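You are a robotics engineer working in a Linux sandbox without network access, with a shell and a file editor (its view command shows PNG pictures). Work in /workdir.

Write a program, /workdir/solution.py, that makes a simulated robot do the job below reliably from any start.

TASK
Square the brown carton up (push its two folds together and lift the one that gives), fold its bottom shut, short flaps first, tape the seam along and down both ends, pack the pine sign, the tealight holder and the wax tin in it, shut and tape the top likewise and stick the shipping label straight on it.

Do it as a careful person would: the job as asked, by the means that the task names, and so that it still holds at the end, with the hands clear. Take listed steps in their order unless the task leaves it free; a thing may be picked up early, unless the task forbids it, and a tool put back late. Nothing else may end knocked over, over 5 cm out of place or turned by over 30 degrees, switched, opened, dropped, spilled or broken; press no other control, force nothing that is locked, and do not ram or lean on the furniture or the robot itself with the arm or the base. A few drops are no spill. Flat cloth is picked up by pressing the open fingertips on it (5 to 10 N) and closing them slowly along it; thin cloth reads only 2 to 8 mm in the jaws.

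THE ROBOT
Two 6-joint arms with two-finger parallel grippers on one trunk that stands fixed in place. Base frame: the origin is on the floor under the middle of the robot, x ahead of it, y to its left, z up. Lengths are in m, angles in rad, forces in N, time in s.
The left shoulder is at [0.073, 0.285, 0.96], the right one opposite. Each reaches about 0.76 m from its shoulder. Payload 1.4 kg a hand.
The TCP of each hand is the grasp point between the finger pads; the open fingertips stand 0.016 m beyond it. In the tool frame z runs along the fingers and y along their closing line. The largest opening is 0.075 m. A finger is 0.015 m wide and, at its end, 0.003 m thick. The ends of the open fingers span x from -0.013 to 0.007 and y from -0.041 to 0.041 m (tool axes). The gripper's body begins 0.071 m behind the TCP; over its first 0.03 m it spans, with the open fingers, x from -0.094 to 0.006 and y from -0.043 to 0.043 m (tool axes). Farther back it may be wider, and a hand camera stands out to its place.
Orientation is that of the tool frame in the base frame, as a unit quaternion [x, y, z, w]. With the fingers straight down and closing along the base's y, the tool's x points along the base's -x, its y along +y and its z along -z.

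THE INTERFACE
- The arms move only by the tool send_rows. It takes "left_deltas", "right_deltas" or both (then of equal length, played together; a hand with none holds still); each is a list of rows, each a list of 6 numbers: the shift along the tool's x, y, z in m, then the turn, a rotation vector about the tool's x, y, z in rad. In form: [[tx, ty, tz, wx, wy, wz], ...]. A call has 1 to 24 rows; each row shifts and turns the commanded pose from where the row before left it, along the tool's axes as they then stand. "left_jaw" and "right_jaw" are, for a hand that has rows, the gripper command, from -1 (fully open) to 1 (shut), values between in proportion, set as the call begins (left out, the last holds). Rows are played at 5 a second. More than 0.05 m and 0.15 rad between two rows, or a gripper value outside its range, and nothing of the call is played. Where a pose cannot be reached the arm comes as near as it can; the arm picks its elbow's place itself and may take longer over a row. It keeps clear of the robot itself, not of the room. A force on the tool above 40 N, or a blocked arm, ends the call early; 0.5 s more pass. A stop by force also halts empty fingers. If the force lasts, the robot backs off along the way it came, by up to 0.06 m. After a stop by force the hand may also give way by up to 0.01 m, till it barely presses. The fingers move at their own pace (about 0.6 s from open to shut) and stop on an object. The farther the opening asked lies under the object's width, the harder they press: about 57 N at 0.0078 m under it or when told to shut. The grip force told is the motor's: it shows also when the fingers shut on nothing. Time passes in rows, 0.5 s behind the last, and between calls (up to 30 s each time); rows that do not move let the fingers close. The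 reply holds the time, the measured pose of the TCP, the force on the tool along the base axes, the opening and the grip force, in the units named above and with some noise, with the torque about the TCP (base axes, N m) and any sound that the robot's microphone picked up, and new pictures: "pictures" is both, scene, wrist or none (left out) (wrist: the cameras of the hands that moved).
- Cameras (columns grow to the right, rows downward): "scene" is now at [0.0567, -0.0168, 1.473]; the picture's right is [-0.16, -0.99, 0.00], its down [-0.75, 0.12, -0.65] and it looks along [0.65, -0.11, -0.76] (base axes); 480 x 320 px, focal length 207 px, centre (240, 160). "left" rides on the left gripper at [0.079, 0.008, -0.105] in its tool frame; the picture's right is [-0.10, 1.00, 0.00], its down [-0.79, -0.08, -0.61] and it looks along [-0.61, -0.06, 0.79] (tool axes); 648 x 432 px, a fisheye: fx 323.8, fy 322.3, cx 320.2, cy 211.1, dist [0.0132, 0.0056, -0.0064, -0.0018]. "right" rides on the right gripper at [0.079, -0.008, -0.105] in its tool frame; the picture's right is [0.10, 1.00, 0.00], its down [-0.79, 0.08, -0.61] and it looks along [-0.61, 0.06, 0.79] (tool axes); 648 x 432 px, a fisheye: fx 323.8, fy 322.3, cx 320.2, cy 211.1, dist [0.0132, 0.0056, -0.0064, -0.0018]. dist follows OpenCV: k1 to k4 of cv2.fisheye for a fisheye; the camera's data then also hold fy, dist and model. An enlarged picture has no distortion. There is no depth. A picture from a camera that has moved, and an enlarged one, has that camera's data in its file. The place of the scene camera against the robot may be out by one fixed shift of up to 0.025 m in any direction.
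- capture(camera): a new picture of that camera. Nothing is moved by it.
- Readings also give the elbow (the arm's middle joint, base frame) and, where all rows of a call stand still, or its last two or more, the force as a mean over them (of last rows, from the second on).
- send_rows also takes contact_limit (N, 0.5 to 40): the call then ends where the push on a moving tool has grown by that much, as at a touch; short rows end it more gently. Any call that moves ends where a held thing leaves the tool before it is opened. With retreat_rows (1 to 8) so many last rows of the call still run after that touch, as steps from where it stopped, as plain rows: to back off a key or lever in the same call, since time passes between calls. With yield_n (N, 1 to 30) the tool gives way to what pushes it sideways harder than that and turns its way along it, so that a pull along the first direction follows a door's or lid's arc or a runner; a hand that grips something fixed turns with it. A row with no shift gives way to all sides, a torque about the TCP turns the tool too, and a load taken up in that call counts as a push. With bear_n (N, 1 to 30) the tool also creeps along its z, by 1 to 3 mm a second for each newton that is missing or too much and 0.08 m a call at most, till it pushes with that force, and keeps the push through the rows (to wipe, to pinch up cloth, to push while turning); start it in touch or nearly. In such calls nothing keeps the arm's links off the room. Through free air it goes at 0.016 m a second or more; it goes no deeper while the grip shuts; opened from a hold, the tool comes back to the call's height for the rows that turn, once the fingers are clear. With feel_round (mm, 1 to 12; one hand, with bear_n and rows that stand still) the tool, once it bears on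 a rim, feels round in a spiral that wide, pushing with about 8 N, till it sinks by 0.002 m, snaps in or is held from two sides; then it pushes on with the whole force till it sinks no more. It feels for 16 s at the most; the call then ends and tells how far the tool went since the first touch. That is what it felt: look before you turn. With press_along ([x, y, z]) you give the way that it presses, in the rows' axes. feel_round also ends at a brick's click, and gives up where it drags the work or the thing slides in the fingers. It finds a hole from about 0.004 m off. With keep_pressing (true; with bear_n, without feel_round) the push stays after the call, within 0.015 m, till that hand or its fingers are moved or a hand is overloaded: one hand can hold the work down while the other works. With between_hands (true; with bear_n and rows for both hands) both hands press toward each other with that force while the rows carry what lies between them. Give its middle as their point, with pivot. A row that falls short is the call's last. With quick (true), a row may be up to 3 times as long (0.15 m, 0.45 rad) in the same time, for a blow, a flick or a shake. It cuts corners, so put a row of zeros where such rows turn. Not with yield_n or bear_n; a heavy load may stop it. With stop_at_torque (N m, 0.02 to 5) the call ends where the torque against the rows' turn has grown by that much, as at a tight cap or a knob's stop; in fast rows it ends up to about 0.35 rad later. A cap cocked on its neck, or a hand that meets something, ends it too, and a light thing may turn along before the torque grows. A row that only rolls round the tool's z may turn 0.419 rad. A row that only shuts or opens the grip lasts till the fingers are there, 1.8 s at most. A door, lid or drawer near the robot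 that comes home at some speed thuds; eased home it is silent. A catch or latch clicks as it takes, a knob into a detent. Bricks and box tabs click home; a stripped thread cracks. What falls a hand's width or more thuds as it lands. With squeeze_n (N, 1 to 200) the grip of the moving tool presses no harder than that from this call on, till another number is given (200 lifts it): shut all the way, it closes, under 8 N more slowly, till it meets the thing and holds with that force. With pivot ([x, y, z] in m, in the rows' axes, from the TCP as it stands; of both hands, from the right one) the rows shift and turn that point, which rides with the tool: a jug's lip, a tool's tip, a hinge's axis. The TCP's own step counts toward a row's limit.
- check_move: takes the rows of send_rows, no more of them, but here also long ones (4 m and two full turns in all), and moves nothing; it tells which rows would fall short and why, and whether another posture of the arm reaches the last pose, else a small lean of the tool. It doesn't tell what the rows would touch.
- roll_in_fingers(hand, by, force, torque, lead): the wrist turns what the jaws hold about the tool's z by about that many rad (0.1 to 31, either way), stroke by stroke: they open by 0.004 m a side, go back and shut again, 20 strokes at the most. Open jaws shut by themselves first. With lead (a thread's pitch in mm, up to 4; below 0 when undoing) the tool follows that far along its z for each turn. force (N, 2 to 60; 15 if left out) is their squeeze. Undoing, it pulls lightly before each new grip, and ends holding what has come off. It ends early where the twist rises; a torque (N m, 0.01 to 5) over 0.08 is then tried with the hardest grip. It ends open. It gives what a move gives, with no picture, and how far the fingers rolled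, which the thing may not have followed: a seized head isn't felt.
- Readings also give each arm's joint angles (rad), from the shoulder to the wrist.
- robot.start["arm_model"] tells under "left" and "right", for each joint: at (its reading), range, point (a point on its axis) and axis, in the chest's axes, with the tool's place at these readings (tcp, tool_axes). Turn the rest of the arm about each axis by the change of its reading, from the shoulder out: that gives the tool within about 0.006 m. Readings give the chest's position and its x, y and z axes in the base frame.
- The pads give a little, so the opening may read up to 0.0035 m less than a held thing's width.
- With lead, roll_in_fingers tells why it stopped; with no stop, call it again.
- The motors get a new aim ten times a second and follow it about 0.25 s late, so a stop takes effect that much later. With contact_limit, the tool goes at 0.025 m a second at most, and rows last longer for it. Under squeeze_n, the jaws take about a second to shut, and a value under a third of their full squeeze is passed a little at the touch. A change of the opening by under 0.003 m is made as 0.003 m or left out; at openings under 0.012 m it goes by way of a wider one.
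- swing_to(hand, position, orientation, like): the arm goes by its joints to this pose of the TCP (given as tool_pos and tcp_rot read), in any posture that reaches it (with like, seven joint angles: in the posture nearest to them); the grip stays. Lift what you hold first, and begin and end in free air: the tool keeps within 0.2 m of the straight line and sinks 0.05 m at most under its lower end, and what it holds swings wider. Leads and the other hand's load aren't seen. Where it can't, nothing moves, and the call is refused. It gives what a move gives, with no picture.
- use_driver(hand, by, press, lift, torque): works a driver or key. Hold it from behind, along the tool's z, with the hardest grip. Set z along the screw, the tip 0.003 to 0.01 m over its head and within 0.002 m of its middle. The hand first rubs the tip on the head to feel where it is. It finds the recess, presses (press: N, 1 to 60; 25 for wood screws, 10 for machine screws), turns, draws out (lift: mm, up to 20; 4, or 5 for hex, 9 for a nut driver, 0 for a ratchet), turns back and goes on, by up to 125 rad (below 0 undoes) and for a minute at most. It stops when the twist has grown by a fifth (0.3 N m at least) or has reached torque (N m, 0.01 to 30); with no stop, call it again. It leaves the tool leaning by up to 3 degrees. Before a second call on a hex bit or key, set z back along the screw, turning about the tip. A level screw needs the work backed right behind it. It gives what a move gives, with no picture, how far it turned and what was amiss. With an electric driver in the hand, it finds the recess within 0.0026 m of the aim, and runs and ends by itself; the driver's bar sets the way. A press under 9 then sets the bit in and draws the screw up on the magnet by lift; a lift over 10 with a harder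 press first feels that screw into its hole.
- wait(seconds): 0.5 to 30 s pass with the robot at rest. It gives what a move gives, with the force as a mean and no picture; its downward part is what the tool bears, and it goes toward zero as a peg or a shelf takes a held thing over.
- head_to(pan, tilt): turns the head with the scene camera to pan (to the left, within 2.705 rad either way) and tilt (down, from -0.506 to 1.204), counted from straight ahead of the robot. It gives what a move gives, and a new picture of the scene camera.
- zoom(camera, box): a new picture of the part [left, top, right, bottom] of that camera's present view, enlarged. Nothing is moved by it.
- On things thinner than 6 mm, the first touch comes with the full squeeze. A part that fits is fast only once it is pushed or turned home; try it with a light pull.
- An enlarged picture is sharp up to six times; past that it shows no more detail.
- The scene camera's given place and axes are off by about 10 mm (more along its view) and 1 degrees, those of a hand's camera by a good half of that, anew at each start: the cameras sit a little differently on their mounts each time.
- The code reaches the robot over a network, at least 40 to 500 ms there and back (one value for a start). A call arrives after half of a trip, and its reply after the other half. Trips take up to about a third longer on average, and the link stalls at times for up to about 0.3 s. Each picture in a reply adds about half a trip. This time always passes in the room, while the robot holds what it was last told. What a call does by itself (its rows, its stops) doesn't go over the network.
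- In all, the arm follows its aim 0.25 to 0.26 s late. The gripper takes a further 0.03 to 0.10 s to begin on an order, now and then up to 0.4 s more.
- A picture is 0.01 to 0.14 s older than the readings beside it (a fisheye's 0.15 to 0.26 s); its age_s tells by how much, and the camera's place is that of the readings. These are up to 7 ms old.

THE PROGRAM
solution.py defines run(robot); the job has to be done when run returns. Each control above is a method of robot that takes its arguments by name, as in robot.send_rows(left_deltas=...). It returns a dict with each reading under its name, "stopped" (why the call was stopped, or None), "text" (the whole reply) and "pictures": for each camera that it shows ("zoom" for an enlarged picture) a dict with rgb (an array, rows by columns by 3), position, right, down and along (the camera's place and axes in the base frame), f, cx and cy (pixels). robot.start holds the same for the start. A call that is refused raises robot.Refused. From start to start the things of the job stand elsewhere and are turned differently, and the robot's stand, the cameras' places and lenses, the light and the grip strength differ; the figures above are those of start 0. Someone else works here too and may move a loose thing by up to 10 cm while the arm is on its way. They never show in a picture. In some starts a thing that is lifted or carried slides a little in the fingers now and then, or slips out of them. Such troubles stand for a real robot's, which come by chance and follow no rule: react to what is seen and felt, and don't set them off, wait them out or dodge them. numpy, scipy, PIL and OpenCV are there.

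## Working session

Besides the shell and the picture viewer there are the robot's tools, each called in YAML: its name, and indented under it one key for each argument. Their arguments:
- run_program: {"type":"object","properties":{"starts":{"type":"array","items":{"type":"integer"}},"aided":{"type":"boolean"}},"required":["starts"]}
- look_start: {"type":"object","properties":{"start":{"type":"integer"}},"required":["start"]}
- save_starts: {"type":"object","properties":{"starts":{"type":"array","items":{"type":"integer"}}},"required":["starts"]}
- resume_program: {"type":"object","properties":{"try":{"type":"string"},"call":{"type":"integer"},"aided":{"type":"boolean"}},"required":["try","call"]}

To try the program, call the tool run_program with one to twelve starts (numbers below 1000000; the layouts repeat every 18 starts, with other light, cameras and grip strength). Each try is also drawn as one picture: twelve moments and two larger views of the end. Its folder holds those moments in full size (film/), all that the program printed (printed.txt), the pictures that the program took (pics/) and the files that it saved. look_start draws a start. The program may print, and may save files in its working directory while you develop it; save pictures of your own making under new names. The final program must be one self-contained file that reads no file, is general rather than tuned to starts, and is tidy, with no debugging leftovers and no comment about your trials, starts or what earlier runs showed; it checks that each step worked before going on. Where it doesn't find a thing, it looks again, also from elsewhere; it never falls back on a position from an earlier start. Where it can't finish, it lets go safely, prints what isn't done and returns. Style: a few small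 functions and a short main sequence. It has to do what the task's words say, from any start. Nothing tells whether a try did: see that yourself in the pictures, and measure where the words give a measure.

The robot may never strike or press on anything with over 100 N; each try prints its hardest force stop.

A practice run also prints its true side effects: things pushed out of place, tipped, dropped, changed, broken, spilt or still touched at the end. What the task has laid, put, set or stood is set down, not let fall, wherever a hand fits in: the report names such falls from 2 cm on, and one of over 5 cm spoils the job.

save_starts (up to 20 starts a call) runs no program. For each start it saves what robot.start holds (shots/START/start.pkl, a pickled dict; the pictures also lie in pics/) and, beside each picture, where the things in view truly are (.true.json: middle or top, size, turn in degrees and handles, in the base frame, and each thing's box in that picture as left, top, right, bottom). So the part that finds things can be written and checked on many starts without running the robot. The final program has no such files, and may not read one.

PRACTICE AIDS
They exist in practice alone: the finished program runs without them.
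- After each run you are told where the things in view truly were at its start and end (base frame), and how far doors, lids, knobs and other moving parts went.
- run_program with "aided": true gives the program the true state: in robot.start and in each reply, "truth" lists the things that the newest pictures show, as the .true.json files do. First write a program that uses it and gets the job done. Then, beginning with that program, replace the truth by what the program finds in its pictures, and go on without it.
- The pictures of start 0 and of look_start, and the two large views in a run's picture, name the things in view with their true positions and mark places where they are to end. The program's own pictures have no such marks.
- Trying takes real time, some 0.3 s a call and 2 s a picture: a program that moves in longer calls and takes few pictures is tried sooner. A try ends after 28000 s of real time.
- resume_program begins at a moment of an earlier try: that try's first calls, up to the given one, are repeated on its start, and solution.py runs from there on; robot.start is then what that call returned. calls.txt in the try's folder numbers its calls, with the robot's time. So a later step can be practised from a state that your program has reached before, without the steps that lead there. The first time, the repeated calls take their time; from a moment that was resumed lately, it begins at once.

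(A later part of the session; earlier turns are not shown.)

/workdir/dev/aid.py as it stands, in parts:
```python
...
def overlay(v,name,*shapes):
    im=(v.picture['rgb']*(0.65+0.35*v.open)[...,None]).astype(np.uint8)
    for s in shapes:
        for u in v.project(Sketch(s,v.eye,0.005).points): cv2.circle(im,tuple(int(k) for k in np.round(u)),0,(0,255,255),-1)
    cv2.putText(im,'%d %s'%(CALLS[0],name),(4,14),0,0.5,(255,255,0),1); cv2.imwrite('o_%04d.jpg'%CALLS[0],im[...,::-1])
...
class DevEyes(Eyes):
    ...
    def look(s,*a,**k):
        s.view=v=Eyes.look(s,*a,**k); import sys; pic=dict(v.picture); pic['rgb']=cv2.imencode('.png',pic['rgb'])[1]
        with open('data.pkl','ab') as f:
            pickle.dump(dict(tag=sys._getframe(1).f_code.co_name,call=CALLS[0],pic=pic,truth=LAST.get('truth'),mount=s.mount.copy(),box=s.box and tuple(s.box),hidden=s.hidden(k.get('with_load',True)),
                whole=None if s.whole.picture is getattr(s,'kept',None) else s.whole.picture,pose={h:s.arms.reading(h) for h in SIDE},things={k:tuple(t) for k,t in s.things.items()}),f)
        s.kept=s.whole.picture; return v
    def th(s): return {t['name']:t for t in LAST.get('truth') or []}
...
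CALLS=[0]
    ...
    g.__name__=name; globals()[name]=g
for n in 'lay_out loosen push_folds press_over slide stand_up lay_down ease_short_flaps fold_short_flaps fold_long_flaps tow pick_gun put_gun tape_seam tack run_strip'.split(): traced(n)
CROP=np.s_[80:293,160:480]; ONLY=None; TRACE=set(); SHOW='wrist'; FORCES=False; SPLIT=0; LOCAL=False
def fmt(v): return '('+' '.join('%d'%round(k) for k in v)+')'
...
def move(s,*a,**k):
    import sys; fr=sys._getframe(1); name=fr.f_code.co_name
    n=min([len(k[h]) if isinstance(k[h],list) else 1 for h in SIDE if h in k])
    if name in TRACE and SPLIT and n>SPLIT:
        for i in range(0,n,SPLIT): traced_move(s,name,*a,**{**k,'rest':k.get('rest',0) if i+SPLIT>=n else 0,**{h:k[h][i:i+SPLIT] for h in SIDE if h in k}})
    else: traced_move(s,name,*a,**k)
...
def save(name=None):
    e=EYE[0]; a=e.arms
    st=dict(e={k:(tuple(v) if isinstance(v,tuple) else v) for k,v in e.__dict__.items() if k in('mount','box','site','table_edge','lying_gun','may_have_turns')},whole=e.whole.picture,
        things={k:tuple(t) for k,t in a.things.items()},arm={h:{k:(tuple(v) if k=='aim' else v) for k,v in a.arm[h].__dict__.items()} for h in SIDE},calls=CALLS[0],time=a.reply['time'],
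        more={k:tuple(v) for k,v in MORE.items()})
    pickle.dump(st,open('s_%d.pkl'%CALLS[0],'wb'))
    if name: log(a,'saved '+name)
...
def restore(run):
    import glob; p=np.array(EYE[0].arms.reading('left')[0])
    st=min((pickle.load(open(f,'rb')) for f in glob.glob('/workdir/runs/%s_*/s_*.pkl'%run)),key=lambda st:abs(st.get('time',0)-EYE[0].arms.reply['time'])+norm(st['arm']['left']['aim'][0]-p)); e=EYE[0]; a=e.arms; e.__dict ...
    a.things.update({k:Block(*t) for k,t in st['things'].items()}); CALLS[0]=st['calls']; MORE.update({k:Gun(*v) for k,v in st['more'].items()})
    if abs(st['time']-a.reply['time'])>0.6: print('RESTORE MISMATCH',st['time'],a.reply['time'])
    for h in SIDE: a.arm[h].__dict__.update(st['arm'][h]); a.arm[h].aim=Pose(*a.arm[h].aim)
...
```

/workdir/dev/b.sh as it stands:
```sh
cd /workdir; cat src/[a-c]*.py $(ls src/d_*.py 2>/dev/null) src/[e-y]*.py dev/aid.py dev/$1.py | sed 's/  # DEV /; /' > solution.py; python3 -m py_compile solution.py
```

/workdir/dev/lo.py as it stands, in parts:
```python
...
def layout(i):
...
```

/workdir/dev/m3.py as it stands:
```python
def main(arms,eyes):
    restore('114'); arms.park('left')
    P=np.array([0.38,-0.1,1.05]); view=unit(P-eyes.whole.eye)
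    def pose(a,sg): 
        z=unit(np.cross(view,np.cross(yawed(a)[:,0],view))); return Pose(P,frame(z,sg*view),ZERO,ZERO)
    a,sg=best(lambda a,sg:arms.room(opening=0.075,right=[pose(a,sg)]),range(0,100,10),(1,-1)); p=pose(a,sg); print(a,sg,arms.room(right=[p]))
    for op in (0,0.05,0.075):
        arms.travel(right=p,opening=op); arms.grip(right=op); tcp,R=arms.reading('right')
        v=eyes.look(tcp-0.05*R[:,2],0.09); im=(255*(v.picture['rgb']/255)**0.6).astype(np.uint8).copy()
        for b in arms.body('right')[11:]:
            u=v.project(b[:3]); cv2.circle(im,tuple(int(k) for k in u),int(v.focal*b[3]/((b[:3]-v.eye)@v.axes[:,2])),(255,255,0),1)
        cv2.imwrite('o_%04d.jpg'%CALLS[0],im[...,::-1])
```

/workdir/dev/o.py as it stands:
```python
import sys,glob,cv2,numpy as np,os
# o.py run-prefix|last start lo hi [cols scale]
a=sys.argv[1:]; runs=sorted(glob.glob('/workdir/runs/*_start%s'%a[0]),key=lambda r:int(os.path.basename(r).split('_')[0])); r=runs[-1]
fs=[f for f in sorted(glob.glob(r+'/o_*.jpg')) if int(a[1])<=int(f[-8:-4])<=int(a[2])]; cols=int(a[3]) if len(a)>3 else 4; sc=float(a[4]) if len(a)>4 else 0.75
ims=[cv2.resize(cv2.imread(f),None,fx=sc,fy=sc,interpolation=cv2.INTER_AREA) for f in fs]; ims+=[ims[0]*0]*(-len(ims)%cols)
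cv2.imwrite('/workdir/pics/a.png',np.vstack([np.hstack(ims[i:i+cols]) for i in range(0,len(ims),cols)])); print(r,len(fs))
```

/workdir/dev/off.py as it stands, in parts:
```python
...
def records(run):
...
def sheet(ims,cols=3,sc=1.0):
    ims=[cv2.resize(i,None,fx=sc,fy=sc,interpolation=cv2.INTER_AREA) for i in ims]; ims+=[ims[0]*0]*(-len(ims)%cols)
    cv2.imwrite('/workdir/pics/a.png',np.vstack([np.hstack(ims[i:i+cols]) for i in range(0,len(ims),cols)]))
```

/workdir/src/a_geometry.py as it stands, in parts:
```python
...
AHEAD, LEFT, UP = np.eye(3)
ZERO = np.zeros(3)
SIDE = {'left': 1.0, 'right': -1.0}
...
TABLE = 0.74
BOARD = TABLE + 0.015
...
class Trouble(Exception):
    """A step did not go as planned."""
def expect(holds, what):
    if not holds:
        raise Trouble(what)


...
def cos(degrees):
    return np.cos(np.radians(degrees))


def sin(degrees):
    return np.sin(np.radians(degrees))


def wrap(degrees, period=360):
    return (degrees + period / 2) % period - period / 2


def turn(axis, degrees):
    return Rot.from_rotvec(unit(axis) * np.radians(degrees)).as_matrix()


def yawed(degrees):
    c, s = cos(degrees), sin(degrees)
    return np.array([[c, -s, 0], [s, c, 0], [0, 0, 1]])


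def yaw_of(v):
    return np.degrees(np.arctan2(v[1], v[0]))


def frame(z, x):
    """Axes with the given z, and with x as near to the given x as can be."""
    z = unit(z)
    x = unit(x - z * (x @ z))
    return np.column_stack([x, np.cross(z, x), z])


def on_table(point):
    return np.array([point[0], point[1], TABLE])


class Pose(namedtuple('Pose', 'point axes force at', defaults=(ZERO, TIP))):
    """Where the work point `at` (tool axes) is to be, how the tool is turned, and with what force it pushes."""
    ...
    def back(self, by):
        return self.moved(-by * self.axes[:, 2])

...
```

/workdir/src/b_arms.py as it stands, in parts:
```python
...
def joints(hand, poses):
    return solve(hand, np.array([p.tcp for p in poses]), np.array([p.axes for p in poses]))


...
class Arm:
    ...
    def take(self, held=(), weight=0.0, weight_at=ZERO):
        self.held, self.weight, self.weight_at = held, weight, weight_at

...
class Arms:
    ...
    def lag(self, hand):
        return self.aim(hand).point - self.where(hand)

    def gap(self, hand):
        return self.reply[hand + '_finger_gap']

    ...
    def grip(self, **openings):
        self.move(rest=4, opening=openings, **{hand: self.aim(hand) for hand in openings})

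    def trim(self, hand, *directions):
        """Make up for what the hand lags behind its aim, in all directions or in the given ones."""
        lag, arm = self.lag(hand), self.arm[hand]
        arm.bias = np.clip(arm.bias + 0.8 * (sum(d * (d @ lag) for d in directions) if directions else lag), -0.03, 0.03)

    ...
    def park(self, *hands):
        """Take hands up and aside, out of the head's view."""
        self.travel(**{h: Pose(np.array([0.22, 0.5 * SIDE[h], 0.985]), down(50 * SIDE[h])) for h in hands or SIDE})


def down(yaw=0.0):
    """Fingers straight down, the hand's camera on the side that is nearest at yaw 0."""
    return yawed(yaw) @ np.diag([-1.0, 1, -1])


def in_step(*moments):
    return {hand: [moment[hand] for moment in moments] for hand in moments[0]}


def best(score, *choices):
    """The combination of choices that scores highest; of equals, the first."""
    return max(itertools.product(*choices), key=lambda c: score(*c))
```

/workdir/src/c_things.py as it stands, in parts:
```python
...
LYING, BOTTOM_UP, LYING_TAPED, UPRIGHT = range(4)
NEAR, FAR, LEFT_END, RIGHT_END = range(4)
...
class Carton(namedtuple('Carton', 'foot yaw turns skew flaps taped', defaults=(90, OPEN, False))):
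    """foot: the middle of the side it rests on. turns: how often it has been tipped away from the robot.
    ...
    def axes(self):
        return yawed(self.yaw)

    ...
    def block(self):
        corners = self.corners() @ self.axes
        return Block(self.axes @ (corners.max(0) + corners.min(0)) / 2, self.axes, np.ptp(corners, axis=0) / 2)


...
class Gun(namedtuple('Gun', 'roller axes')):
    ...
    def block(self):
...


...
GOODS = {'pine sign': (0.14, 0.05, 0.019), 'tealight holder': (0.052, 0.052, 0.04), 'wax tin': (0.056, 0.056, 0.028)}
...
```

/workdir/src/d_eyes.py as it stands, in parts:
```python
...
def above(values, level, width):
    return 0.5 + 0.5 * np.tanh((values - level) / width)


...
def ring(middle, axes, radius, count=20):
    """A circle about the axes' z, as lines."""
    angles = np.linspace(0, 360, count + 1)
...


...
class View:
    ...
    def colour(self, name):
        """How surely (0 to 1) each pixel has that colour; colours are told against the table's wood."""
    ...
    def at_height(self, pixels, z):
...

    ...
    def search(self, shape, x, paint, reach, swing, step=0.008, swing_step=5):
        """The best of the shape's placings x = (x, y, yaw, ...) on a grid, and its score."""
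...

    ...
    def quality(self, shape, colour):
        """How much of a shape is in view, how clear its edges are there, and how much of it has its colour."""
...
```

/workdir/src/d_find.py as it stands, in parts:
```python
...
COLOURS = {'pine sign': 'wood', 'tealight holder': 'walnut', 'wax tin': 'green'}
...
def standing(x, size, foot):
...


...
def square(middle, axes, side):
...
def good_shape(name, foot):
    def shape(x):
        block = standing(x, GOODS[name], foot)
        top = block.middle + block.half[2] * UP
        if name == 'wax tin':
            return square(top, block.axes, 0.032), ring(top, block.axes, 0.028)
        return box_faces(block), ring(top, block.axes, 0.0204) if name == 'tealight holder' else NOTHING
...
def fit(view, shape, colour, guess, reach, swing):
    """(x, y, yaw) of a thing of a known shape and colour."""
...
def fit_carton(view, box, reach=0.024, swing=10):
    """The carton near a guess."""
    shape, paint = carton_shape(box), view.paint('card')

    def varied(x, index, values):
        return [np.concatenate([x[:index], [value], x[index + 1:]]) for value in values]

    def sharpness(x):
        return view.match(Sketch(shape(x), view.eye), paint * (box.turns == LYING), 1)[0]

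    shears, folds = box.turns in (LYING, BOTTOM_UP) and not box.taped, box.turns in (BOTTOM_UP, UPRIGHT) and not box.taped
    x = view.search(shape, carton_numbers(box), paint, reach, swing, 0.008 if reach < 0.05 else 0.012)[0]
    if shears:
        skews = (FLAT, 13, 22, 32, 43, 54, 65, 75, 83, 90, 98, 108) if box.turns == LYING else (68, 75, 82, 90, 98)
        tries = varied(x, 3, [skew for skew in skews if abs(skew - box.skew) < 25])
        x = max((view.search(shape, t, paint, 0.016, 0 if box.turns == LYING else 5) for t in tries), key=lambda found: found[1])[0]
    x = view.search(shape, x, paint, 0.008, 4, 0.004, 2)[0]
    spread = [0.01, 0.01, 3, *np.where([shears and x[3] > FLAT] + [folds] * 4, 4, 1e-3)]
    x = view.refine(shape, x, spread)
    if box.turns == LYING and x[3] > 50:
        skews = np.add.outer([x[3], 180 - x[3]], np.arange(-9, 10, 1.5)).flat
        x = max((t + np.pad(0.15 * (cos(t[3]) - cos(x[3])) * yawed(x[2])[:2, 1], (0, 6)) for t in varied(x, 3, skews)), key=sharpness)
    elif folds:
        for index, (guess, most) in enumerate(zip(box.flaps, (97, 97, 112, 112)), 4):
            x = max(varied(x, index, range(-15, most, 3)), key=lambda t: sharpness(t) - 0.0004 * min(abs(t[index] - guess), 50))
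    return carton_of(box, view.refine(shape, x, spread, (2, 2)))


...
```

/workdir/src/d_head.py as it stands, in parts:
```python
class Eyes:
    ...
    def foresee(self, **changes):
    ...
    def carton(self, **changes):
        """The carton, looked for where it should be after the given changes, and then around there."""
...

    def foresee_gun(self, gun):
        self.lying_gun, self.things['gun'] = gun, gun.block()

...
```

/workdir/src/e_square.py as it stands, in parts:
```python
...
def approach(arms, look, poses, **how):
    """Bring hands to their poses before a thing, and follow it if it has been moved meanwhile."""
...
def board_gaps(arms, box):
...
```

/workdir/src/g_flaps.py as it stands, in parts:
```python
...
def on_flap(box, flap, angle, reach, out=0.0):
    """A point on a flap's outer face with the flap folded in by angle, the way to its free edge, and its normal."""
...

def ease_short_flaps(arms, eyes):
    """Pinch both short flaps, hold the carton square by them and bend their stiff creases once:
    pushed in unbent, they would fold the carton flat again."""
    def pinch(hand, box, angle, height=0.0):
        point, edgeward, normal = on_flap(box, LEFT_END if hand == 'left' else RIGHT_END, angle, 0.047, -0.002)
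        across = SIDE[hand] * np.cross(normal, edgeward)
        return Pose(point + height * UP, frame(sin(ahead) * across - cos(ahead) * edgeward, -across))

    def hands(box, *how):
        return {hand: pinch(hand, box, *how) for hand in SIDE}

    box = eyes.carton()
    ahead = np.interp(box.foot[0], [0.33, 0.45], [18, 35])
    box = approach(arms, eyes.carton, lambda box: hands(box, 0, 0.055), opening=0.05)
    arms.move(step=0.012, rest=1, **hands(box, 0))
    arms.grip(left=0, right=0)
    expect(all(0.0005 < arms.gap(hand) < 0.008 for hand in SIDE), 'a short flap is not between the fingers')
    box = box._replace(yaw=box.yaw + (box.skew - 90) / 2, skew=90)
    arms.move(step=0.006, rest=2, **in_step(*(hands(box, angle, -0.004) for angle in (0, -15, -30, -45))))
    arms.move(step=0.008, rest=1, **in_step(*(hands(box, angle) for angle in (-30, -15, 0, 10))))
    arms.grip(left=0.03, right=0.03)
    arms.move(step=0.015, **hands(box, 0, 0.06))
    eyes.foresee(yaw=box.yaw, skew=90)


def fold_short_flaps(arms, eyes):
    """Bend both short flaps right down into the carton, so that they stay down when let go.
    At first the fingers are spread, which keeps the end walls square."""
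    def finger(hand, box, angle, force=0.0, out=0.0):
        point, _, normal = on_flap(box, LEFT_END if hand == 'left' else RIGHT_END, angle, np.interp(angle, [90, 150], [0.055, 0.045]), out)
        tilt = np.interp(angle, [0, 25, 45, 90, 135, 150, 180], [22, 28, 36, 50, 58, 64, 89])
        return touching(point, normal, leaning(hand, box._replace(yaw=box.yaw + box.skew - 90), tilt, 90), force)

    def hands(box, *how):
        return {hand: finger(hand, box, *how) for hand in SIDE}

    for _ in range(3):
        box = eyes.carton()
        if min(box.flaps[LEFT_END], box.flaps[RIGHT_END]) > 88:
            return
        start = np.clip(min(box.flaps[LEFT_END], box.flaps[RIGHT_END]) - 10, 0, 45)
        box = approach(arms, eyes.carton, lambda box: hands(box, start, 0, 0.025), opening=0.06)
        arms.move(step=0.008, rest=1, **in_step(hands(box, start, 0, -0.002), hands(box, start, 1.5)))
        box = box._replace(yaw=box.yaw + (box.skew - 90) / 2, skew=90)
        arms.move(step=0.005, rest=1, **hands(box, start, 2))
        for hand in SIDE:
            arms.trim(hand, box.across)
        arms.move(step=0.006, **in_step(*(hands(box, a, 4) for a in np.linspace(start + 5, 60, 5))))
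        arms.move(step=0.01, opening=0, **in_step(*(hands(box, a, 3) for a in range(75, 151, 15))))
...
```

resume_program:
  try: "114_start4"
  call: 341
  aided: true

```text
start 4: the program ran to its end; ended at 623 s after 12 calls; force stops 0; side effects: none; picture: runs/116_start4/film.png
truly, at the start (base frame, m): pine sign middle [0.517, -0.491, 0.764], turned -33.0 degrees; brown carton inside top [0.453, -0.12, 0.818], turned -94.0 degrees; tealight holder middle [0.49, -0.618, 0.775], turned -39.0 degrees; wax tin middle [0.409, -0.562, 0.769], turned -35.0 degrees; shipping label middle [0.588, 0.34, 0.83], turned -95.0 degrees; brown carton left bottom flap middle [0.415, -0.087, 0.748], turned to 0.0 degrees (shut 90.0, open 0.0); brown carton front bottom flap middle [0.409, -0.117, 0.742], turned to 0.0 degrees (shut 90.0, open 0.0); brown carton left wall middle [0.499, -0.093, 0.748], turned to 2.0 degrees (shut 90.0, open 0.0); brown carton back bottom flap middle [0.399, -0.266, 0.751], turned to 0.0 degrees (shut 90.0, open 0.0); red work board middle [0.477, -0.548, 0.747], turned -35.0 degrees; brown carton right bottom flap middle [0.4, -0.297, 0.744], turned to -0.0 degrees (shut 90.0, open 0.0); brown carton left top flap middle [0.584, -0.099, 0.748], turned to 0.0 degrees (shut 90.0, open 0.0); brown carton back wall middle [0.487, -0.272, 0.751], turned to 178.0 degrees (shut 90.0, open 0.0); red tape gun middle [0.504, 0.207, 0.784], turned -5.0 degrees; black work board middle [0.516, 0.274, 0.747], turned -95.0 degrees
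truly, at the end (base frame, m): brown carton middle [0.516, -0.019, 0.792], turned -84.0 degrees; pine sign middle [0.517, -0.491, 0.764], turned -33.0 degrees; shipping label middle [0.588, 0.34, 0.83], turned -95.0 degrees; brown carton back top flap middle [0.364, -0.034, 0.882], turned to 1.1 degrees (shut 90.0, open 0.0); brown carton right top flap middle [0.451, -0.132, 0.878], turned to -0.0 degrees (shut 90.0, open 0.0); brown carton front top flap middle [0.515, -0.019, 0.881], turned to 1.0 degrees (shut 90.0, open 0.0); brown carton left top flap middle [0.428, 0.081, 0.878], turned to -1.2 degrees (shut 90.0, open 0.0); brown carton back wall middle [0.363, -0.034, 0.793], turned to 89.7 degrees (shut 90.0, open 0.0); brown carton right wall middle [0.45, -0.132, 0.793], turned to 90.3 degrees (shut 90.0, open 0.0); brown carton right bottom flap middle [0.447, -0.094, 0.746], turned to 89.9 degrees (shut 90.0, open 0.0); red tape gun middle [0.424, 0.407, 0.784], turned -77.0 degrees; brown carton back bottom flap middle [0.401, -0.03, 0.742], turned to 89.8 degrees (shut 90.0, open 0.0); brown carton left wall middle [0.428, 0.08, 0.793], turned to 90.3 degrees (shut 90.0, open 0.0); brown carton front bottom flap middle [0.478, -0.023, 0.742], turned to 90.2 degrees (shut 90.0, open 0.0); brown carton left bottom flap middle [0.432, 0.042, 0.746], turned to 89.9 degrees (shut 90.0, open 0.0); carton leaflet middle [0.745, -0.124, 0.873], turned -92.0 degrees
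truly, parts that move: brown carton left bottom flap turns from 90 (shut) to 0 (open) degrees: 0 at the start, 0 to 89.9 on the way, 89.9 at the end; brown carton front bottom flap turns from 90 (shut) to 0 (open) degrees: 0 at the start, 0 to 90.2 on the way, 90.2 at the end; brown carton left wall turns from 90 (shut) to 0 (open) degrees: 2 at the start, 2 to 90.3 on the way, 90.3 at the end; brown carton back bottom flap turns from 90 (shut) to 0 (open) degrees: 0 at the start, 0 to 89.8 on the way, 89.8 at the end; brown carton right bottom flap turns from 90 (shut) to 0 (open) degrees: -0 at the start, -0 to 89.9 on the way, 89.9 at the end; brown carton left top flap turns from 90 (shut) to 0 (open) degrees: 0 at the start, -1.2 to 0 on the way, -1.2 at the end; brown carton back wall turns from 90 (shut) to 0 (open) degrees: 178 at the start, 89.7 to 178 on the way, 89.7 at the end; brown carton right top flap turns from 90 (shut) to 0 (open) degrees: -0 at the start, -0 to -0 on the way, -0 at the end
70 1 0.07062521434631523
```

```bash
cd /workdir && python3 dev/o.py 4 0 999 3 1
```

```text
/workdir/runs/116_start4 3
```

View /workdir/pics/a.png

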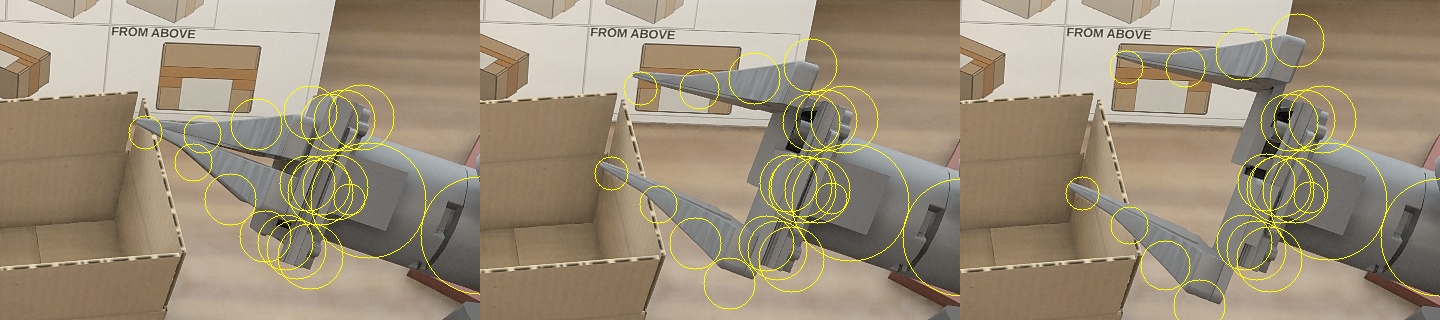

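```bash
cd /workdir && cat > dev/p1.py <<'E'
exec(open('dev/lo.py').read())
def over(point,yaw,pitch,side):
    return Pose(point, yawed(yaw)@turn(LEFT,-pitch)@turn(AHEAD,side)@down(), ZERO, ZERO)
for i in range(18):
    a,e=layout(i); out=[]
    for n in GOODS:
        if n not in e.th: continue
        t=e.th[n]; c=np.array([*t['centre'][:2],BOARD+0.024])
        spins={'pine sign':(0,180),'tealight holder':(0,90,180,270),'wax tin':range(0,360,15)}[n]
        def sc(sp,p,s):
            q=over(c,t['yaw']+sp,p,s); m=joints('right',[q,q.back(0.05)])[1].min()
            return min(m,0.06)*1000-abs(p)-0.6*abs(s)
        sp,p,s=best(sc,spins,range(-24,25,4),range(-24,25,4)); out.append('%s yaw%4.0f p%3d s%3d'%(n[:4],wrap(t['yaw']+sp),p,s))
    print(i,' | '.join(out),'red y',round(max((e.things['red board'].middle+e.things['red board'].axes@(e.things['red board'].half*[p,q,0]))[1] for p in(-1,1) for q in (-1,1)),2))
for x in (0.38,0.44):
  for y in (0.03,-0.04,-0.1):
    for yaw in (0,-27):
      r=[]
      for sp in (90,-90):
        b=Carton(on_table([x,y]),yaw,UPRIGHT)
        def P(f,z,tilt): return Pose(b.foot+f*b.across+(z-TABLE)*UP, b.axes@turn(LEFT,-tilt)@down(sp),ZERO,ZERO)
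        r.append(np.degrees(joints('right',[P(0,0.96,0),P(0,0.87,0),P(0.03,0.775,15),P(-0.03,0.785,-15)])[1]).round().astype(int))
      print(x,y,yaw,*r)
E
python3 dev/p1.py
```

```text
0 pine yaw  86 p  0 s -8 | teal yaw-100 p  0 s  0 | wax  yaw -96 p  0 s  0 red y -0.37
1 pine yaw  37 p  0 s-20 | teal yaw -59 p  0 s  0 | wax  yaw-115 p  0 s  0 red y -0.26
2 pine yaw -86 p  0 s  0 | teal yaw  88 p  0 s  0 | wax  yaw-133 p  0 s  0 red y -0.39
3 pine yaw -68 p  0 s  0 | teal yaw -74 p  0 s  0 | wax  yaw -70 p  0 s  0 red y -0.22
4 pine yaw -33 p  4 s  4 | teal yaw  51 p  0 s -4 | wax  yaw -35 p  0 s  0 red y -0.38
5 pine yaw  84 p  0 s  0 | teal yaw  78 p  0 s  0 | wax  yaw  82 p  0 s  0 red y -0.28
6 pine yaw  12 p  0 s -8 | teal yaw -84 p  0 s  0 | wax  yaw-125 p  0 s  0 red y -0.31
7 pine yaw  -5 p  8 s  0 | teal yaw-101 p  0 s  0 | wax  yaw-127 p  0 s  0 red y -0.35
8 pine yaw  32 p  0 s  0 | teal yaw -64 p  0 s  4 | wax  yaw  30 p  0 s  0 red y -0.21
9 pine yaw  16 p  0 s  0 | teal yaw  10 p  0 s  0 | wax  yaw  14 p  0 s  0 red y -0.27
10 pine yaw -57 p  0 s  0 | teal yaw 117 p  0 s  0 | wax  yaw-119 p  0 s  0 red y -0.16
11 pine yaw -94 p  0 s  0 | teal yaw-100 p  0 s  0 | wax  yaw -96 p  0 s  0 red y -0.22
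12 pine yaw  84 p  0 s  0 | teal yaw  78 p  0 s  0 | wax  yaw  82 p  0 s -4 red y -0.37
13 pine yaw -73 p  0 s 12 | teal yaw -79 p  0 s  0 | wax  yaw -75 p  0 s  0 red y -0.32
14 pine yaw  57 p  0 s  0 | teal yaw  51 p  0 s  0 | wax  yaw  55 p  0 s  0 red y -0.31
15 pine yaw   2 p  0 s  0 | teal yaw  -4 p  0 s  0 | wax  yaw   0 p  0 s  0 red y -0.39
16 pine yaw  99 p  0 s  0 | teal yaw  93 p  0 s  0 | wax  yaw  97 p  0 s  0 red y -0.25
17 pine yaw -91 p  0 s  0 | teal yaw -97 p  0 s  0 | wax  yaw -93 p  0 s  0 red y -0.34
0.38 0.03 0 [-15  11  36  11] [-14 -14 -14 -12]
0.38 0.03 -27 [-15   7  23  12] [-43 -43 -44 -41]
0.38 -0.04 0 [ 3 23 56 23] [-6 -6 -6 -4]
0.38 -0.04 -27 [ 0 21 46 28] [-35 -35 -36 -33]
0.38 -0.1 0 [ 9 29 63 29] [2 2 2 4]
0.38 -0.1 -27 [ 7 27 54 33] [-27 -27 -28 -25]
0.44 0.03 0 [-29 -11  13 -13] [-12  -9  -9  -7]
0.44 0.03 -27 [-35 -17   0 -13] [-38 -38 -39 -36]
0.44 -0.04 0 [-15  13  41  10] [-2 -2 -2  0]
0.44 -0.04 -27 [-15   8  28  10] [-31 -31 -31 -28]
0.44 -0.1 0 [ 0 21 57 19] [6 6 6 7]
0.44 -0.1 -27 [-5 18 47 22] [-23 -23 -24 -21]
```

```bash
cd /workdir && cat > dev/p2.py <<'E'
exec(open('dev/off.py').read())
ims=[]
for run in sys.argv[1:]:
    for d in records(run):
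        if d['tag']=='board':
            v=d['view']()
            if v.at_height(np.array([240.,160]),BOARD)[1]<0:
                ims.append(v.picture['rgb'][...,::-1].copy()); ims.append((255*np.dstack([v.colour(c) for c in ('wood','green','walnut')])).astype(np.uint8)); break
sheet(ims,4,0.75)
E
ls -d runs/09* runs/10[0-4]*; python3 dev/p2.py 095_start16 095_start4 2>&1 | tail -3
```

```text
runs/090_start16
runs/091_start16
runs/092_start16
runs/093_start16
runs/094_start16
runs/095_start16
runs/095_start4
runs/096_start4
runs/097_start4
runs/098_start4
runs/099_start4
runs/100_start4
runs/101_start4
runs/102_start4
runs/103_start4
runs/104_start4
```

View /workdir/pics/a.png

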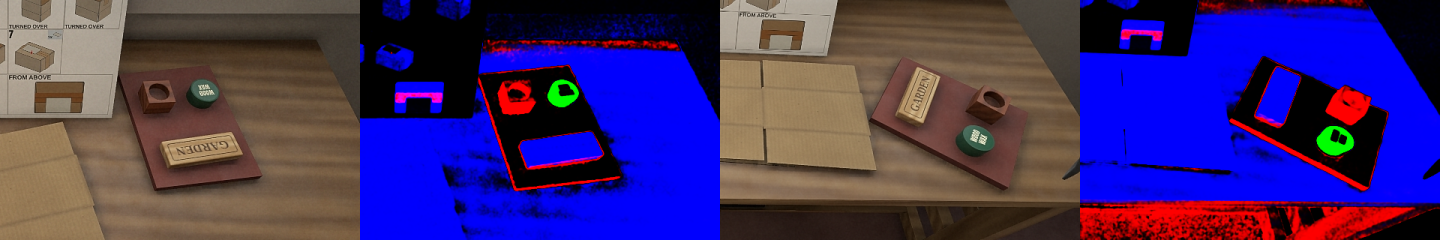

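```bash
cd /workdir && python3 - <<'E'
import re
def sub(f,a,b):
    s=open(f).read(); assert s.count(a)==1,(f,a,s.count(a)); open(f,'w').write(s.replace(a,b))
s=open('src/g_flaps.py').read()
a=s.index('def ease_short_flaps'); b=s.index('def fold_short_flaps')
s=s[:a]+'''def ease_short_flaps(arms, eyes, foot, bends):
    """Pinch both short flaps, bring the carton to a place by them, square, and bend their stiff creases outward:
    pushed in unbent, they would fold the carton flat again."""
    def pinch(hand, box, angle, height=0.0):
        point, edgeward, normal = on_flap(box, LEFT_END if hand == 'left' else RIGHT_END, angle, 0.047, -0.002)
        across = SIDE[hand] * np.cross(normal, edgeward)
        return Pose(point + height * edgeward, frame(sin(ahead) * across - cos(ahead) * edgeward, -across))

    def hands(box, angle=None, height=0.0):
        return {hand: pinch(hand, box, box.flaps[flap] if angle is None else angle, height) for hand, flap in (('left', LEFT_END), ('right', RIGHT_END))}

    ahead = np.interp(max(eyes.carton().foot[0], foot[0]), [0.33, 0.45], [18, 35])
    box = approach(arms, eyes.carton, lambda box: hands(box, None, 0.055), opening=0.05)
    arms.move(step=0.012, rest=1, **hands(box))
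    arms.grip(left=0, right=0)
    expect(all(0.0005 < arms.gap(hand) < 0.008 for hand in SIDE), 'a short flap is not between the fingers')
    way = [box._replace(foot=box.foot + k * (foot - box.foot), yaw=(1 - k) * box.yaw, skew=box.skew + k * (90 - box.skew)) for k in (0.33, 0.67, 1)]
    arms.move(step=0.012, **in_step(*map(hands, way)))
    arms.move(step=0.006, rest=2, **in_step(*(hands(way[-1], angle, -0.004) for angle in np.linspace(0, bends[0], 5))))
    arms.move(step=0.008, rest=1, **in_step(*(hands(way[-1], angle) for angle in np.linspace(*bends, 5))))
    arms.grip(left=0.03, right=0.03)
    arms.move(step=0.015, **hands(way[-1], bends[1], 0.06))
    eyes.foresee(foot=foot, yaw=0, skew=90, flaps=(*box.flaps[:2], min(bends[1], 0), min(bends[1], 0)))


'''+s[b:]
s=s.replace("start = np.clip(min(box.flaps[LEFT_END], box.flaps[RIGHT_END]) - 10, 0, 45)","start = min(box.flaps[LEFT_END], box.flaps[RIGHT_END], 45)")
open('src/g_flaps.py','w').write(s)
sub('src/d_find.py','range(-15, most, 3)','range(-45, most, 3)')
sub('src/d_head.py','''    def foresee_gun(self, gun):''','''    def good(self, name):
        """One of the goods, looked for where it was, then around there, then all over the right half of the table."""
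        board = self.things['red board']
        was, colour, swing = self.things.get(name, board), COLOURS[name], {'pine sign': 90, 'tealight holder': 45, 'wax tin': 0}[name]
        for middle, reach in ((was.middle, 0.016), (was.middle, 0.12), *((board.middle + aside * LEFT, 0.16) for aside in (0, 0.25))):
            view = self.look(middle, reach + 0.09)
            x = fit(view, good_shape(name, BOARD), colour, [*middle[:2], yaw_of(was.axes[:, 0])], reach, swing)
            foot = BOARD if board.gap(on_table(x) + 0.005 * UP) < 0 else TABLE
            x = fit(view, good_shape(name, foot), colour, x, 0.016, min(swing, 5))
            shown, edges, coloured = view.quality(good_shape(name, foot)(x), colour)  # DEV overlay(view, '%s q%.2f %.2f %.2f' % (name, shown, edges, coloured), good_shape(name, foot)(x))
            if shown > 0.3 and edges > 0.17 and coloured > 0.55:
                self.things[name] = standing(x, GOODS[name], foot)
                return self.things[name]
        raise Trouble(f'the {name} is not found')

    def foresee_gun(self, gun):''')
sub('src/d_find.py','''            return square(top, block.axes, 0.032), ring(top, block.axes, 0.028)''','''            return np.vstack([square(top + 0.0195 * yawed(a)[0], yawed(a), 0.011) for a in range(0, 360, 60)]), ring(top, block.axes, 0.028)''') if False else None
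open('src/i_pack.py','w').write('''# ---------------------------------------------------------------- packing

Stowage = namedtuple('Stowage', 'grip spins across tilt level')
STOWAGE = {'pine sign': Stowage(0.005, (0, 180), 0.032, 16, 0.008),
           'tealight holder': Stowage(0.02, (0, 90, 180, 270), -0.03, -15, 0.006),
           'wax tin': Stowage(0.009, range(0, 360, 15), 0.032, 14, 0.027)}


def packing_place(arms, eyes):
    """As near to the right shoulder as the goods' board allows."""
    def at(y):
        return Carton(on_table([eyes.site[0], y]), 0, UPRIGHT)

    return at(*best(lambda y: min(board_gaps(arms, at(y))[1], 0.03) - 0.2 * abs(y + 0.08), np.arange(-0.08, 0.04, 0.01))).foot


def pick_good(arms, eyes, name):
    """Take it by its sides, from above."""
    def grasp(good, spin, ahead, aside):
        axes = good.axes @ yawed(spin) @ turn(LEFT, -ahead) @ turn(AHEAD, aside) @ down()
        return Pose(good.middle + (STOWAGE[name].grip + 0.03 * sin(abs(aside)) - good.half[2]) * UP, axes)

    def merit(good, spin, ahead, aside):
        pose = grasp(good, spin, ahead, aside)
        tips = pose.point + np.outer([-0.04, 0.04], pose.axes[:, 1])
        beside = min([0.015] + [arms.things[other].gap(tips).min() for other in GOODS if other in arms.things and other != name])
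        return min(0.01, joints('right', [pose, pose.back(0.06)])[1].min() / 6) + beside / 3 - 0.0002 * abs(ahead) - 0.0001 * abs(aside)

    def best_grasp(good):
        return grasp(good, *best(lambda *style: merit(good, *style), STOWAGE[name].spins, (0, -7, 7, -14, 14), (0, -7, 7, -14, 14, -21, 21)))

    arms.arm['right'].take()
    good = approach(arms, lambda: eyes.good(name), lambda good: dict(right=best_grasp(good).back(0.06)), opening=0.075)
    pose, (length, width, height) = best_grasp(good), GOODS[name]
    arms.move(step=0.01, rest=1, right=pose)
    expect(arms.lag('right')[2] > -0.009, f'the fingers have come down on the {name}')
    arms.grip(right=0)
    expect(abs(arms.gap('right') - width) < 0.007, f'the {name} is not between the fingers')
    arms.arm['right'].take([(x, 0, 0.006, 0.028) for x in np.linspace(-0.5, 0.5, 3) * (length - width)], 0.6)
    arms.things.pop(name)
    arms.move(step=0.015, right=pose.back(0.05))


def stow_good(arms, eyes, name):
    """Lower it through the carton's middle, where alone the hand has room, and lean the hand to set it down at one side."""
    def inside(box, k, height, aside=0):
        lowest = plan.level + plan.grip + 0.026 * sin(abs(k * plan.tilt))
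        axes = box.axes @ turn(AHEAD, aside) @ turn(LEFT, -k * plan.tilt) @ down(90)
        return Pose(box.foot + k * plan.across * box.across + (lowest + height) * UP, axes)

    def above_carton(box):
        return inside(box, 0, 0.205 - plan.level, *best(lambda aside: min(0.15, joints('right', [inside(box, 0, 0.2, aside)])[1][0]), (0, 4, 8, 12)))

    plan, width = STOWAGE[name], GOODS[name][1]
    box = approach(arms, eyes.carton, lambda box: dict(right=above_carton(box)))
    arms.move(step=0.012, rest=1, right=inside(box, 0, 0.125 - plan.level))
    arms.trim('right', AHEAD, LEFT)
    arms.move(step=0.01, rest=1, right=[inside(box, 0.2, 0.07 - plan.level), inside(box, 1, 0.012)])
    arms.trim('right', AHEAD, LEFT)
    arms.move(step=0.005, rest=2, right=inside(box, 1, -0.006))
    expect(arms.lag('right')[2] > -0.022 and abs(arms.gap('right') - width) < 0.007, f'the {name} does not get to the bottom')
    arms.arm['right'].take()
    arms.grip(right=width + 0.009)
    arms.move(step=0.012, right=[inside(box, 1, 0).back(0.035), inside(box, 0.2, 0.09 - plan.level), inside(box, 0, 0.125 - plan.level), above_carton(box)])
''')
sub('dev/aid.py','tape_seam tack run_strip','tape_seam tack run_strip pick_good stow_good')
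open('dev/m3.py','w').write('''TRACE={'stow_good'}; SHOW='zoom'; FORCES=True
def goods(eyes):
    print('   ',' '.join('%s %s y%.0f t%.0f z%s'%(n[:4],fmt(1000*(np.array(t['centre'])-eyes.box.foot)[:2]),t['yaw'],t['tilt'],t['foot_top_z']) for n,t in eyes.th().items() if n in GOODS))
def main(arms,eyes):
    restore('114'); arms.park()
    for n in GOODS: eyes.good(n)
    ease_short_flaps(arms,eyes,packing_place(arms,eyes),(-70,-25)); arms.park('left'); eyes.carton()
    for n in GOODS:
        pick_good(arms,eyes,n); stow_good(arms,eyes,n)
        im=arms.robot.capture(camera='right')['pictures']['right']['rgb']; cv2.imwrite('o_%04d.jpg'%CALLS[0],cv2.resize((255*(im/255)**0.7).astype(np.uint8),(480,320))[...,::-1]); goods(eyes)
    arms.park('right'); eyes.carton(); save('g')
''')
E
sh dev/b.sh m3
```

```text
(no output)
```

resume_program:
  try: "114_start4"
  call: 341
  aided: true

```text
start 4: the program ran to its end; ended at 610 s after 10 calls; force stops 0; side effects: none; picture: runs/117_start4/film.png
truly, at the start (base frame, m): pine sign middle [0.517, -0.491, 0.764], turned -33.0 degrees; brown carton inside top [0.453, -0.12, 0.818], turned -94.0 degrees; tealight holder middle [0.49, -0.618, 0.775], turned -39.0 degrees; wax tin middle [0.409, -0.562, 0.769], turned -35.0 degrees; shipping label middle [0.588, 0.34, 0.83], turned -95.0 degrees; brown carton left bottom flap middle [0.415, -0.087, 0.748], turned to 0.0 degrees (shut 90.0, open 0.0); brown carton front bottom flap middle [0.409, -0.117, 0.742], turned to 0.0 degrees (shut 90.0, open 0.0); brown carton left wall middle [0.499, -0.093, 0.748], turned to 2.0 degrees (shut 90.0, open 0.0); brown carton back bottom flap middle [0.399, -0.266, 0.751], turned to 0.0 degrees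 (shut 90.0, open 0.0); red work board middle [0.477, -0.548, 0.747], turned -35.0 degrees; brown carton right bottom flap middle [0.4, -0.297, 0.744], turned to -0.0 degrees (shut 90.0, open 0.0); brown carton left top flap middle [0.584, -0.099, 0.748], turned to 0.0 degrees (shut 90.0, open 0.0); brown carton back wall middle [0.487, -0.272, 0.751], turned to 178.0 degrees (shut 90.0, open 0.0); red tape gun middle [0.504, 0.207, 0.784], turned -5.0 degrees; black work board middle [0.516, 0.274, 0.747], turned -95.0 degrees
truly, at the end (base frame, m): brown carton middle [0.516, -0.019, 0.792], turned -84.0 degrees; pine sign middle [0.517, -0.491, 0.764], turned -33.0 degrees; tealight holder middle [0.49, -0.618, 0.775], turned -39.0 degrees; wax tin middle [0.409, -0.562, 0.769], turned -35.0 degrees; shipping label middle [0.588, 0.34, 0.83], turned -95.0 degrees; red tape gun middle [0.424, 0.407, 0.784], turned -77.0 degrees; red work board middle [0.477, -0.548, 0.747], turned -35.0 degrees; black work board middle [0.516, 0.274, 0.747], turned -95.0 degrees
truly, parts that move: brown carton left bottom flap turns from 90 (shut) to 0 (open) degrees: 0 at the start, 0 to 89.9 on the way, 89.9 at the end; brown carton front bottom flap turns from 90 (shut) to 0 (open) degrees: 0 at the start, 0 to 90.2 on the way, 90.2 at the end; brown carton left wall turns from 90 (shut) to 0 (open) degrees: 2 at the start, 2 to 90.3 on the way, 90.3 at the end; brown carton back bottom flap turns from 90 (shut) to 0 (open) degrees: 0 at the start, 0 to 89.8 on the way, 89.8 at the end; brown carton right bottom flap turns from 90 (shut) to 0 (open) degrees: -0 at the start, -0 to 89.9 on the way, 89.9 at the end; brown carton left top flap turns from 90 (shut) to 0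 (open) degrees: 0 at the start, -1.2 to 0 on the way, -1.2 at the end; brown carton back wall turns from 90 (shut) to 0 (open) degrees: 178 at the start, 89.7 to 178 on the way, 89.7 at the end; brown carton right top flap turns from 90 (shut) to 0 (open) degrees: -0 at the start, -0 to -0 on the way, -0 at the end
 602 #350 TROUBLE the wax tin is not found
```

```bash
cd /workdir && python3 dev/o.py 4 0 999 3 1
```

```text
/workdir/runs/117_start4 8
```

View /workdir/pics/a.png

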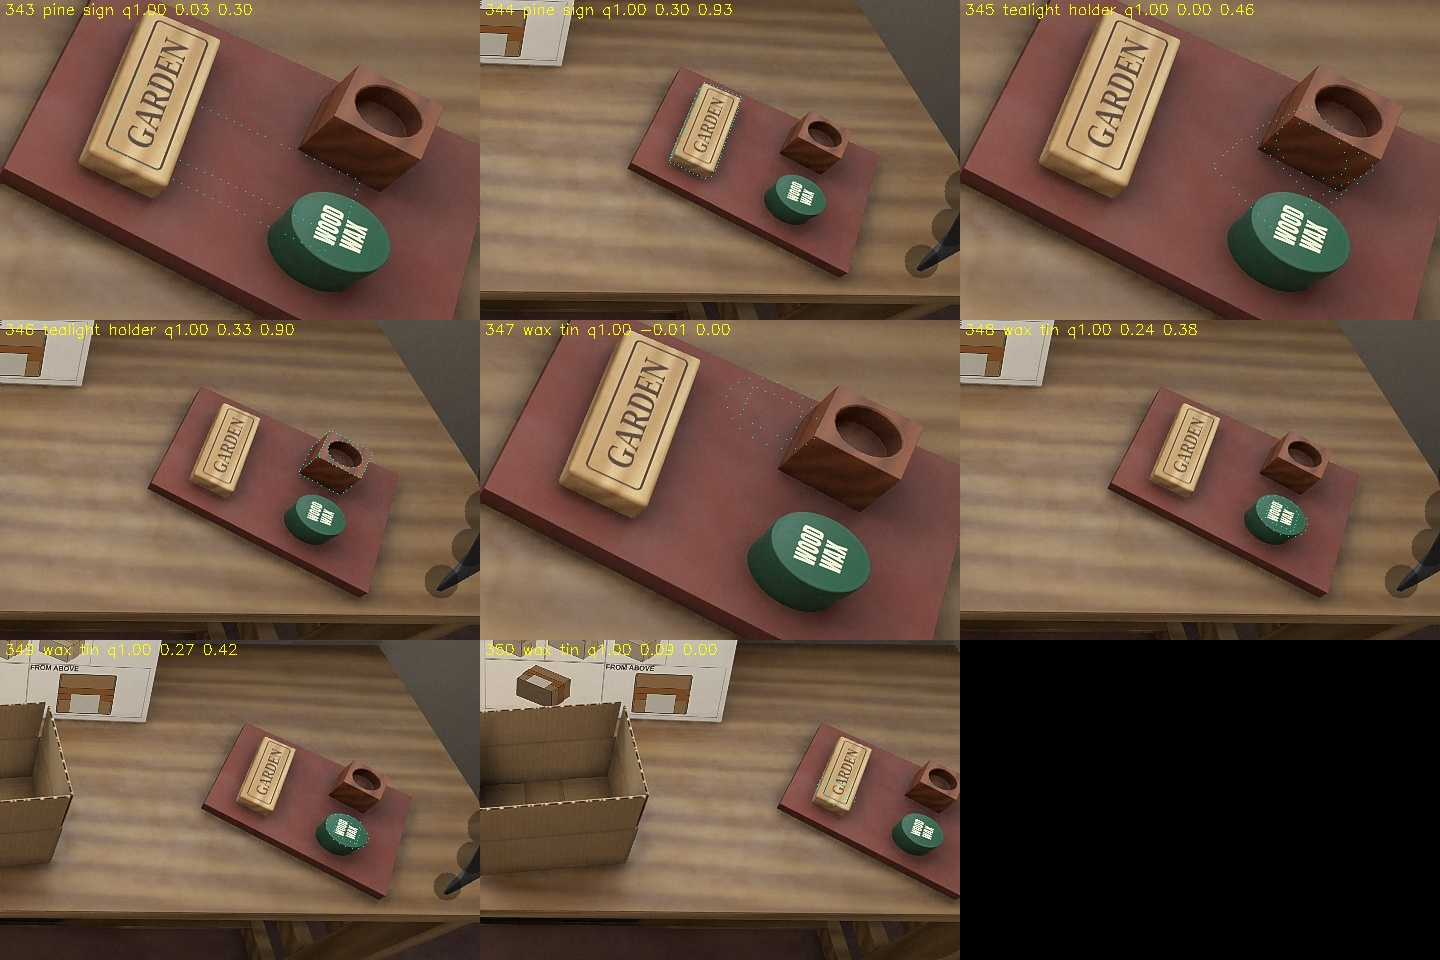

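```bash
cd /workdir && cat > dev/sub.py <<'E'
def sub(f,a,b):
    f='/workdir/'+f; s=open(f).read(); assert s.count(a)==1,(f,a,s.count(a)); open(f,'w').write(s.replace(a,b))
def func(f,name,text):
    import re
    f='/workdir/'+f; s=open(f).read(); m=re.search(r'^( *)def %s\('%name,s,re.M); assert m,name; ind=m.group(1)
    e=re.search(r'\n\n+(?= {0,%d}\S)'%len(ind),s[m.start():]); end=m.start()+e.start() if e else len(s.rstrip('\n'))
    open(f,'w').write(s[:m.start()]+text.strip('\n')+s[end:])
E
python3 - <<'E'
exec(open('/workdir/dev/sub.py').read())
sub('src/d_find.py','square(top, block.axes, 0.032)','square(top, block.axes, 0.039)')
sub('src/d_head.py','((was.middle, 0.016), (was.middle, 0.12), *((board.middle + aside * LEFT, 0.16) for aside in (0, 0.25)))','((was.middle, 0.11), (board.middle, 0.2), (board.middle + 0.25 * LEFT, 0.2))')
sub('src/d_head.py','looked for where it was, then around there, then','looked for around where it was, then')
sub('src/d_head.py','reach + 0.09)','reach + 0.05)')
sub('src/d_head.py','coloured > 0.55','coloured > 0.35')
E
sh dev/b.sh m3
```

```text
(no output)
```

resume_program:
  try: "114_start4"
  call: 341
  aided: true

```text
start 4: the program ran to its end; ended at 608 s after 7 calls; force stops 0; side effects: none; picture: runs/118_start4/film.png
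truly, at the start (base frame, m): pine sign middle [0.517, -0.491, 0.764], turned -33.0 degrees; brown carton inside top [0.453, -0.12, 0.818], turned -94.0 degrees; tealight holder middle [0.49, -0.618, 0.775], turned -39.0 degrees; wax tin middle [0.409, -0.562, 0.769], turned -35.0 degrees; shipping label middle [0.588, 0.34, 0.83], turned -95.0 degrees; brown carton left bottom flap middle [0.415, -0.087, 0.748], turned to 0.0 degrees (shut 90.0, open 0.0); brown carton front bottom flap middle [0.409, -0.117, 0.742], turned to 0.0 degrees (shut 90.0, open 0.0); brown carton left wall middle [0.499, -0.093, 0.748], turned to 2.0 degrees (shut 90.0, open 0.0); brown carton back bottom flap middle [0.399, -0.266, 0.751], turned to 0.0 degrees (shut 90.0, open 0.0); red work board middle [0.477, -0.548, 0.747], turned -35.0 degrees; brown carton right bottom flap middle [0.4, -0.297, 0.744], turned to -0.0 degrees (shut 90.0, open 0.0); brown carton left top flap middle [0.584, -0.099, 0.748], turned to 0.0 degrees (shut 90.0, open 0.0); brown carton back wall middle [0.487, -0.272, 0.751], turned to 178.0 degrees (shut 90.0, open 0.0); red tape gun middle [0.504, 0.207, 0.784], turned -5.0 degrees; black work board middle [0.516, 0.274, 0.747], turned -95.0 degrees
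truly, at the end (base frame, m): brown carton middle [0.516, -0.019, 0.792], turned -84.0 degrees; pine sign middle [0.517, -0.491, 0.764], turned -33.0 degrees; tealight holder middle [0.49, -0.618, 0.775], turned -39.0 degrees; wax tin middle [0.409, -0.562, 0.769], turned -35.0 degrees; shipping label middle [0.588, 0.34, 0.83], turned -95.0 degrees; red tape gun middle [0.424, 0.407, 0.784], turned -77.0 degrees; red work board middle [0.477, -0.548, 0.747], turned -35.0 degrees; black work board middle [0.516, 0.274, 0.747], turned -95.0 degrees
truly, parts that move: brown carton left bottom flap turns from 90 (shut) to 0 (open) degrees: 0 at the start, 0 to 89.9 on the way, 89.9 at the end; brown carton front bottom flap turns from 90 (shut) to 0 (open) degrees: 0 at the start, 0 to 90.2 on the way, 90.2 at the end; brown carton left wall turns from 90 (shut) to 0 (open) degrees: 2 at the start, 2 to 90.3 on the way, 90.3 at the end; brown carton back bottom flap turns from 90 (shut) to 0 (open) degrees: 0 at the start, 0 to 89.8 on the way, 89.8 at the end; brown carton right bottom flap turns from 90 (shut) to 0 (open) degrees: -0 at the start, -0 to 89.9 on the way, 89.9 at the end; brown carton left top flap turns from 90 (shut) to 0 (open) degrees: 0 at the start, -1.2 to 0 on the way, -1.2 at the end; brown carton back wall turns from 90 (shut) to 0 (open) degrees: 178 at the start, 89.7 to 178 on the way, 89.7 at the end; brown carton right top flap turns from 90 (shut) to 0 (open) degrees: -0 at the start, -0 to -0 on the way, -0 at the end
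 602 #347 TROUBLE the wax tin is not found
```

```bash
cd /workdir && python3 dev/o.py 4 0 999 3 0.8
```

```text
/workdir/runs/118_start4 5
```

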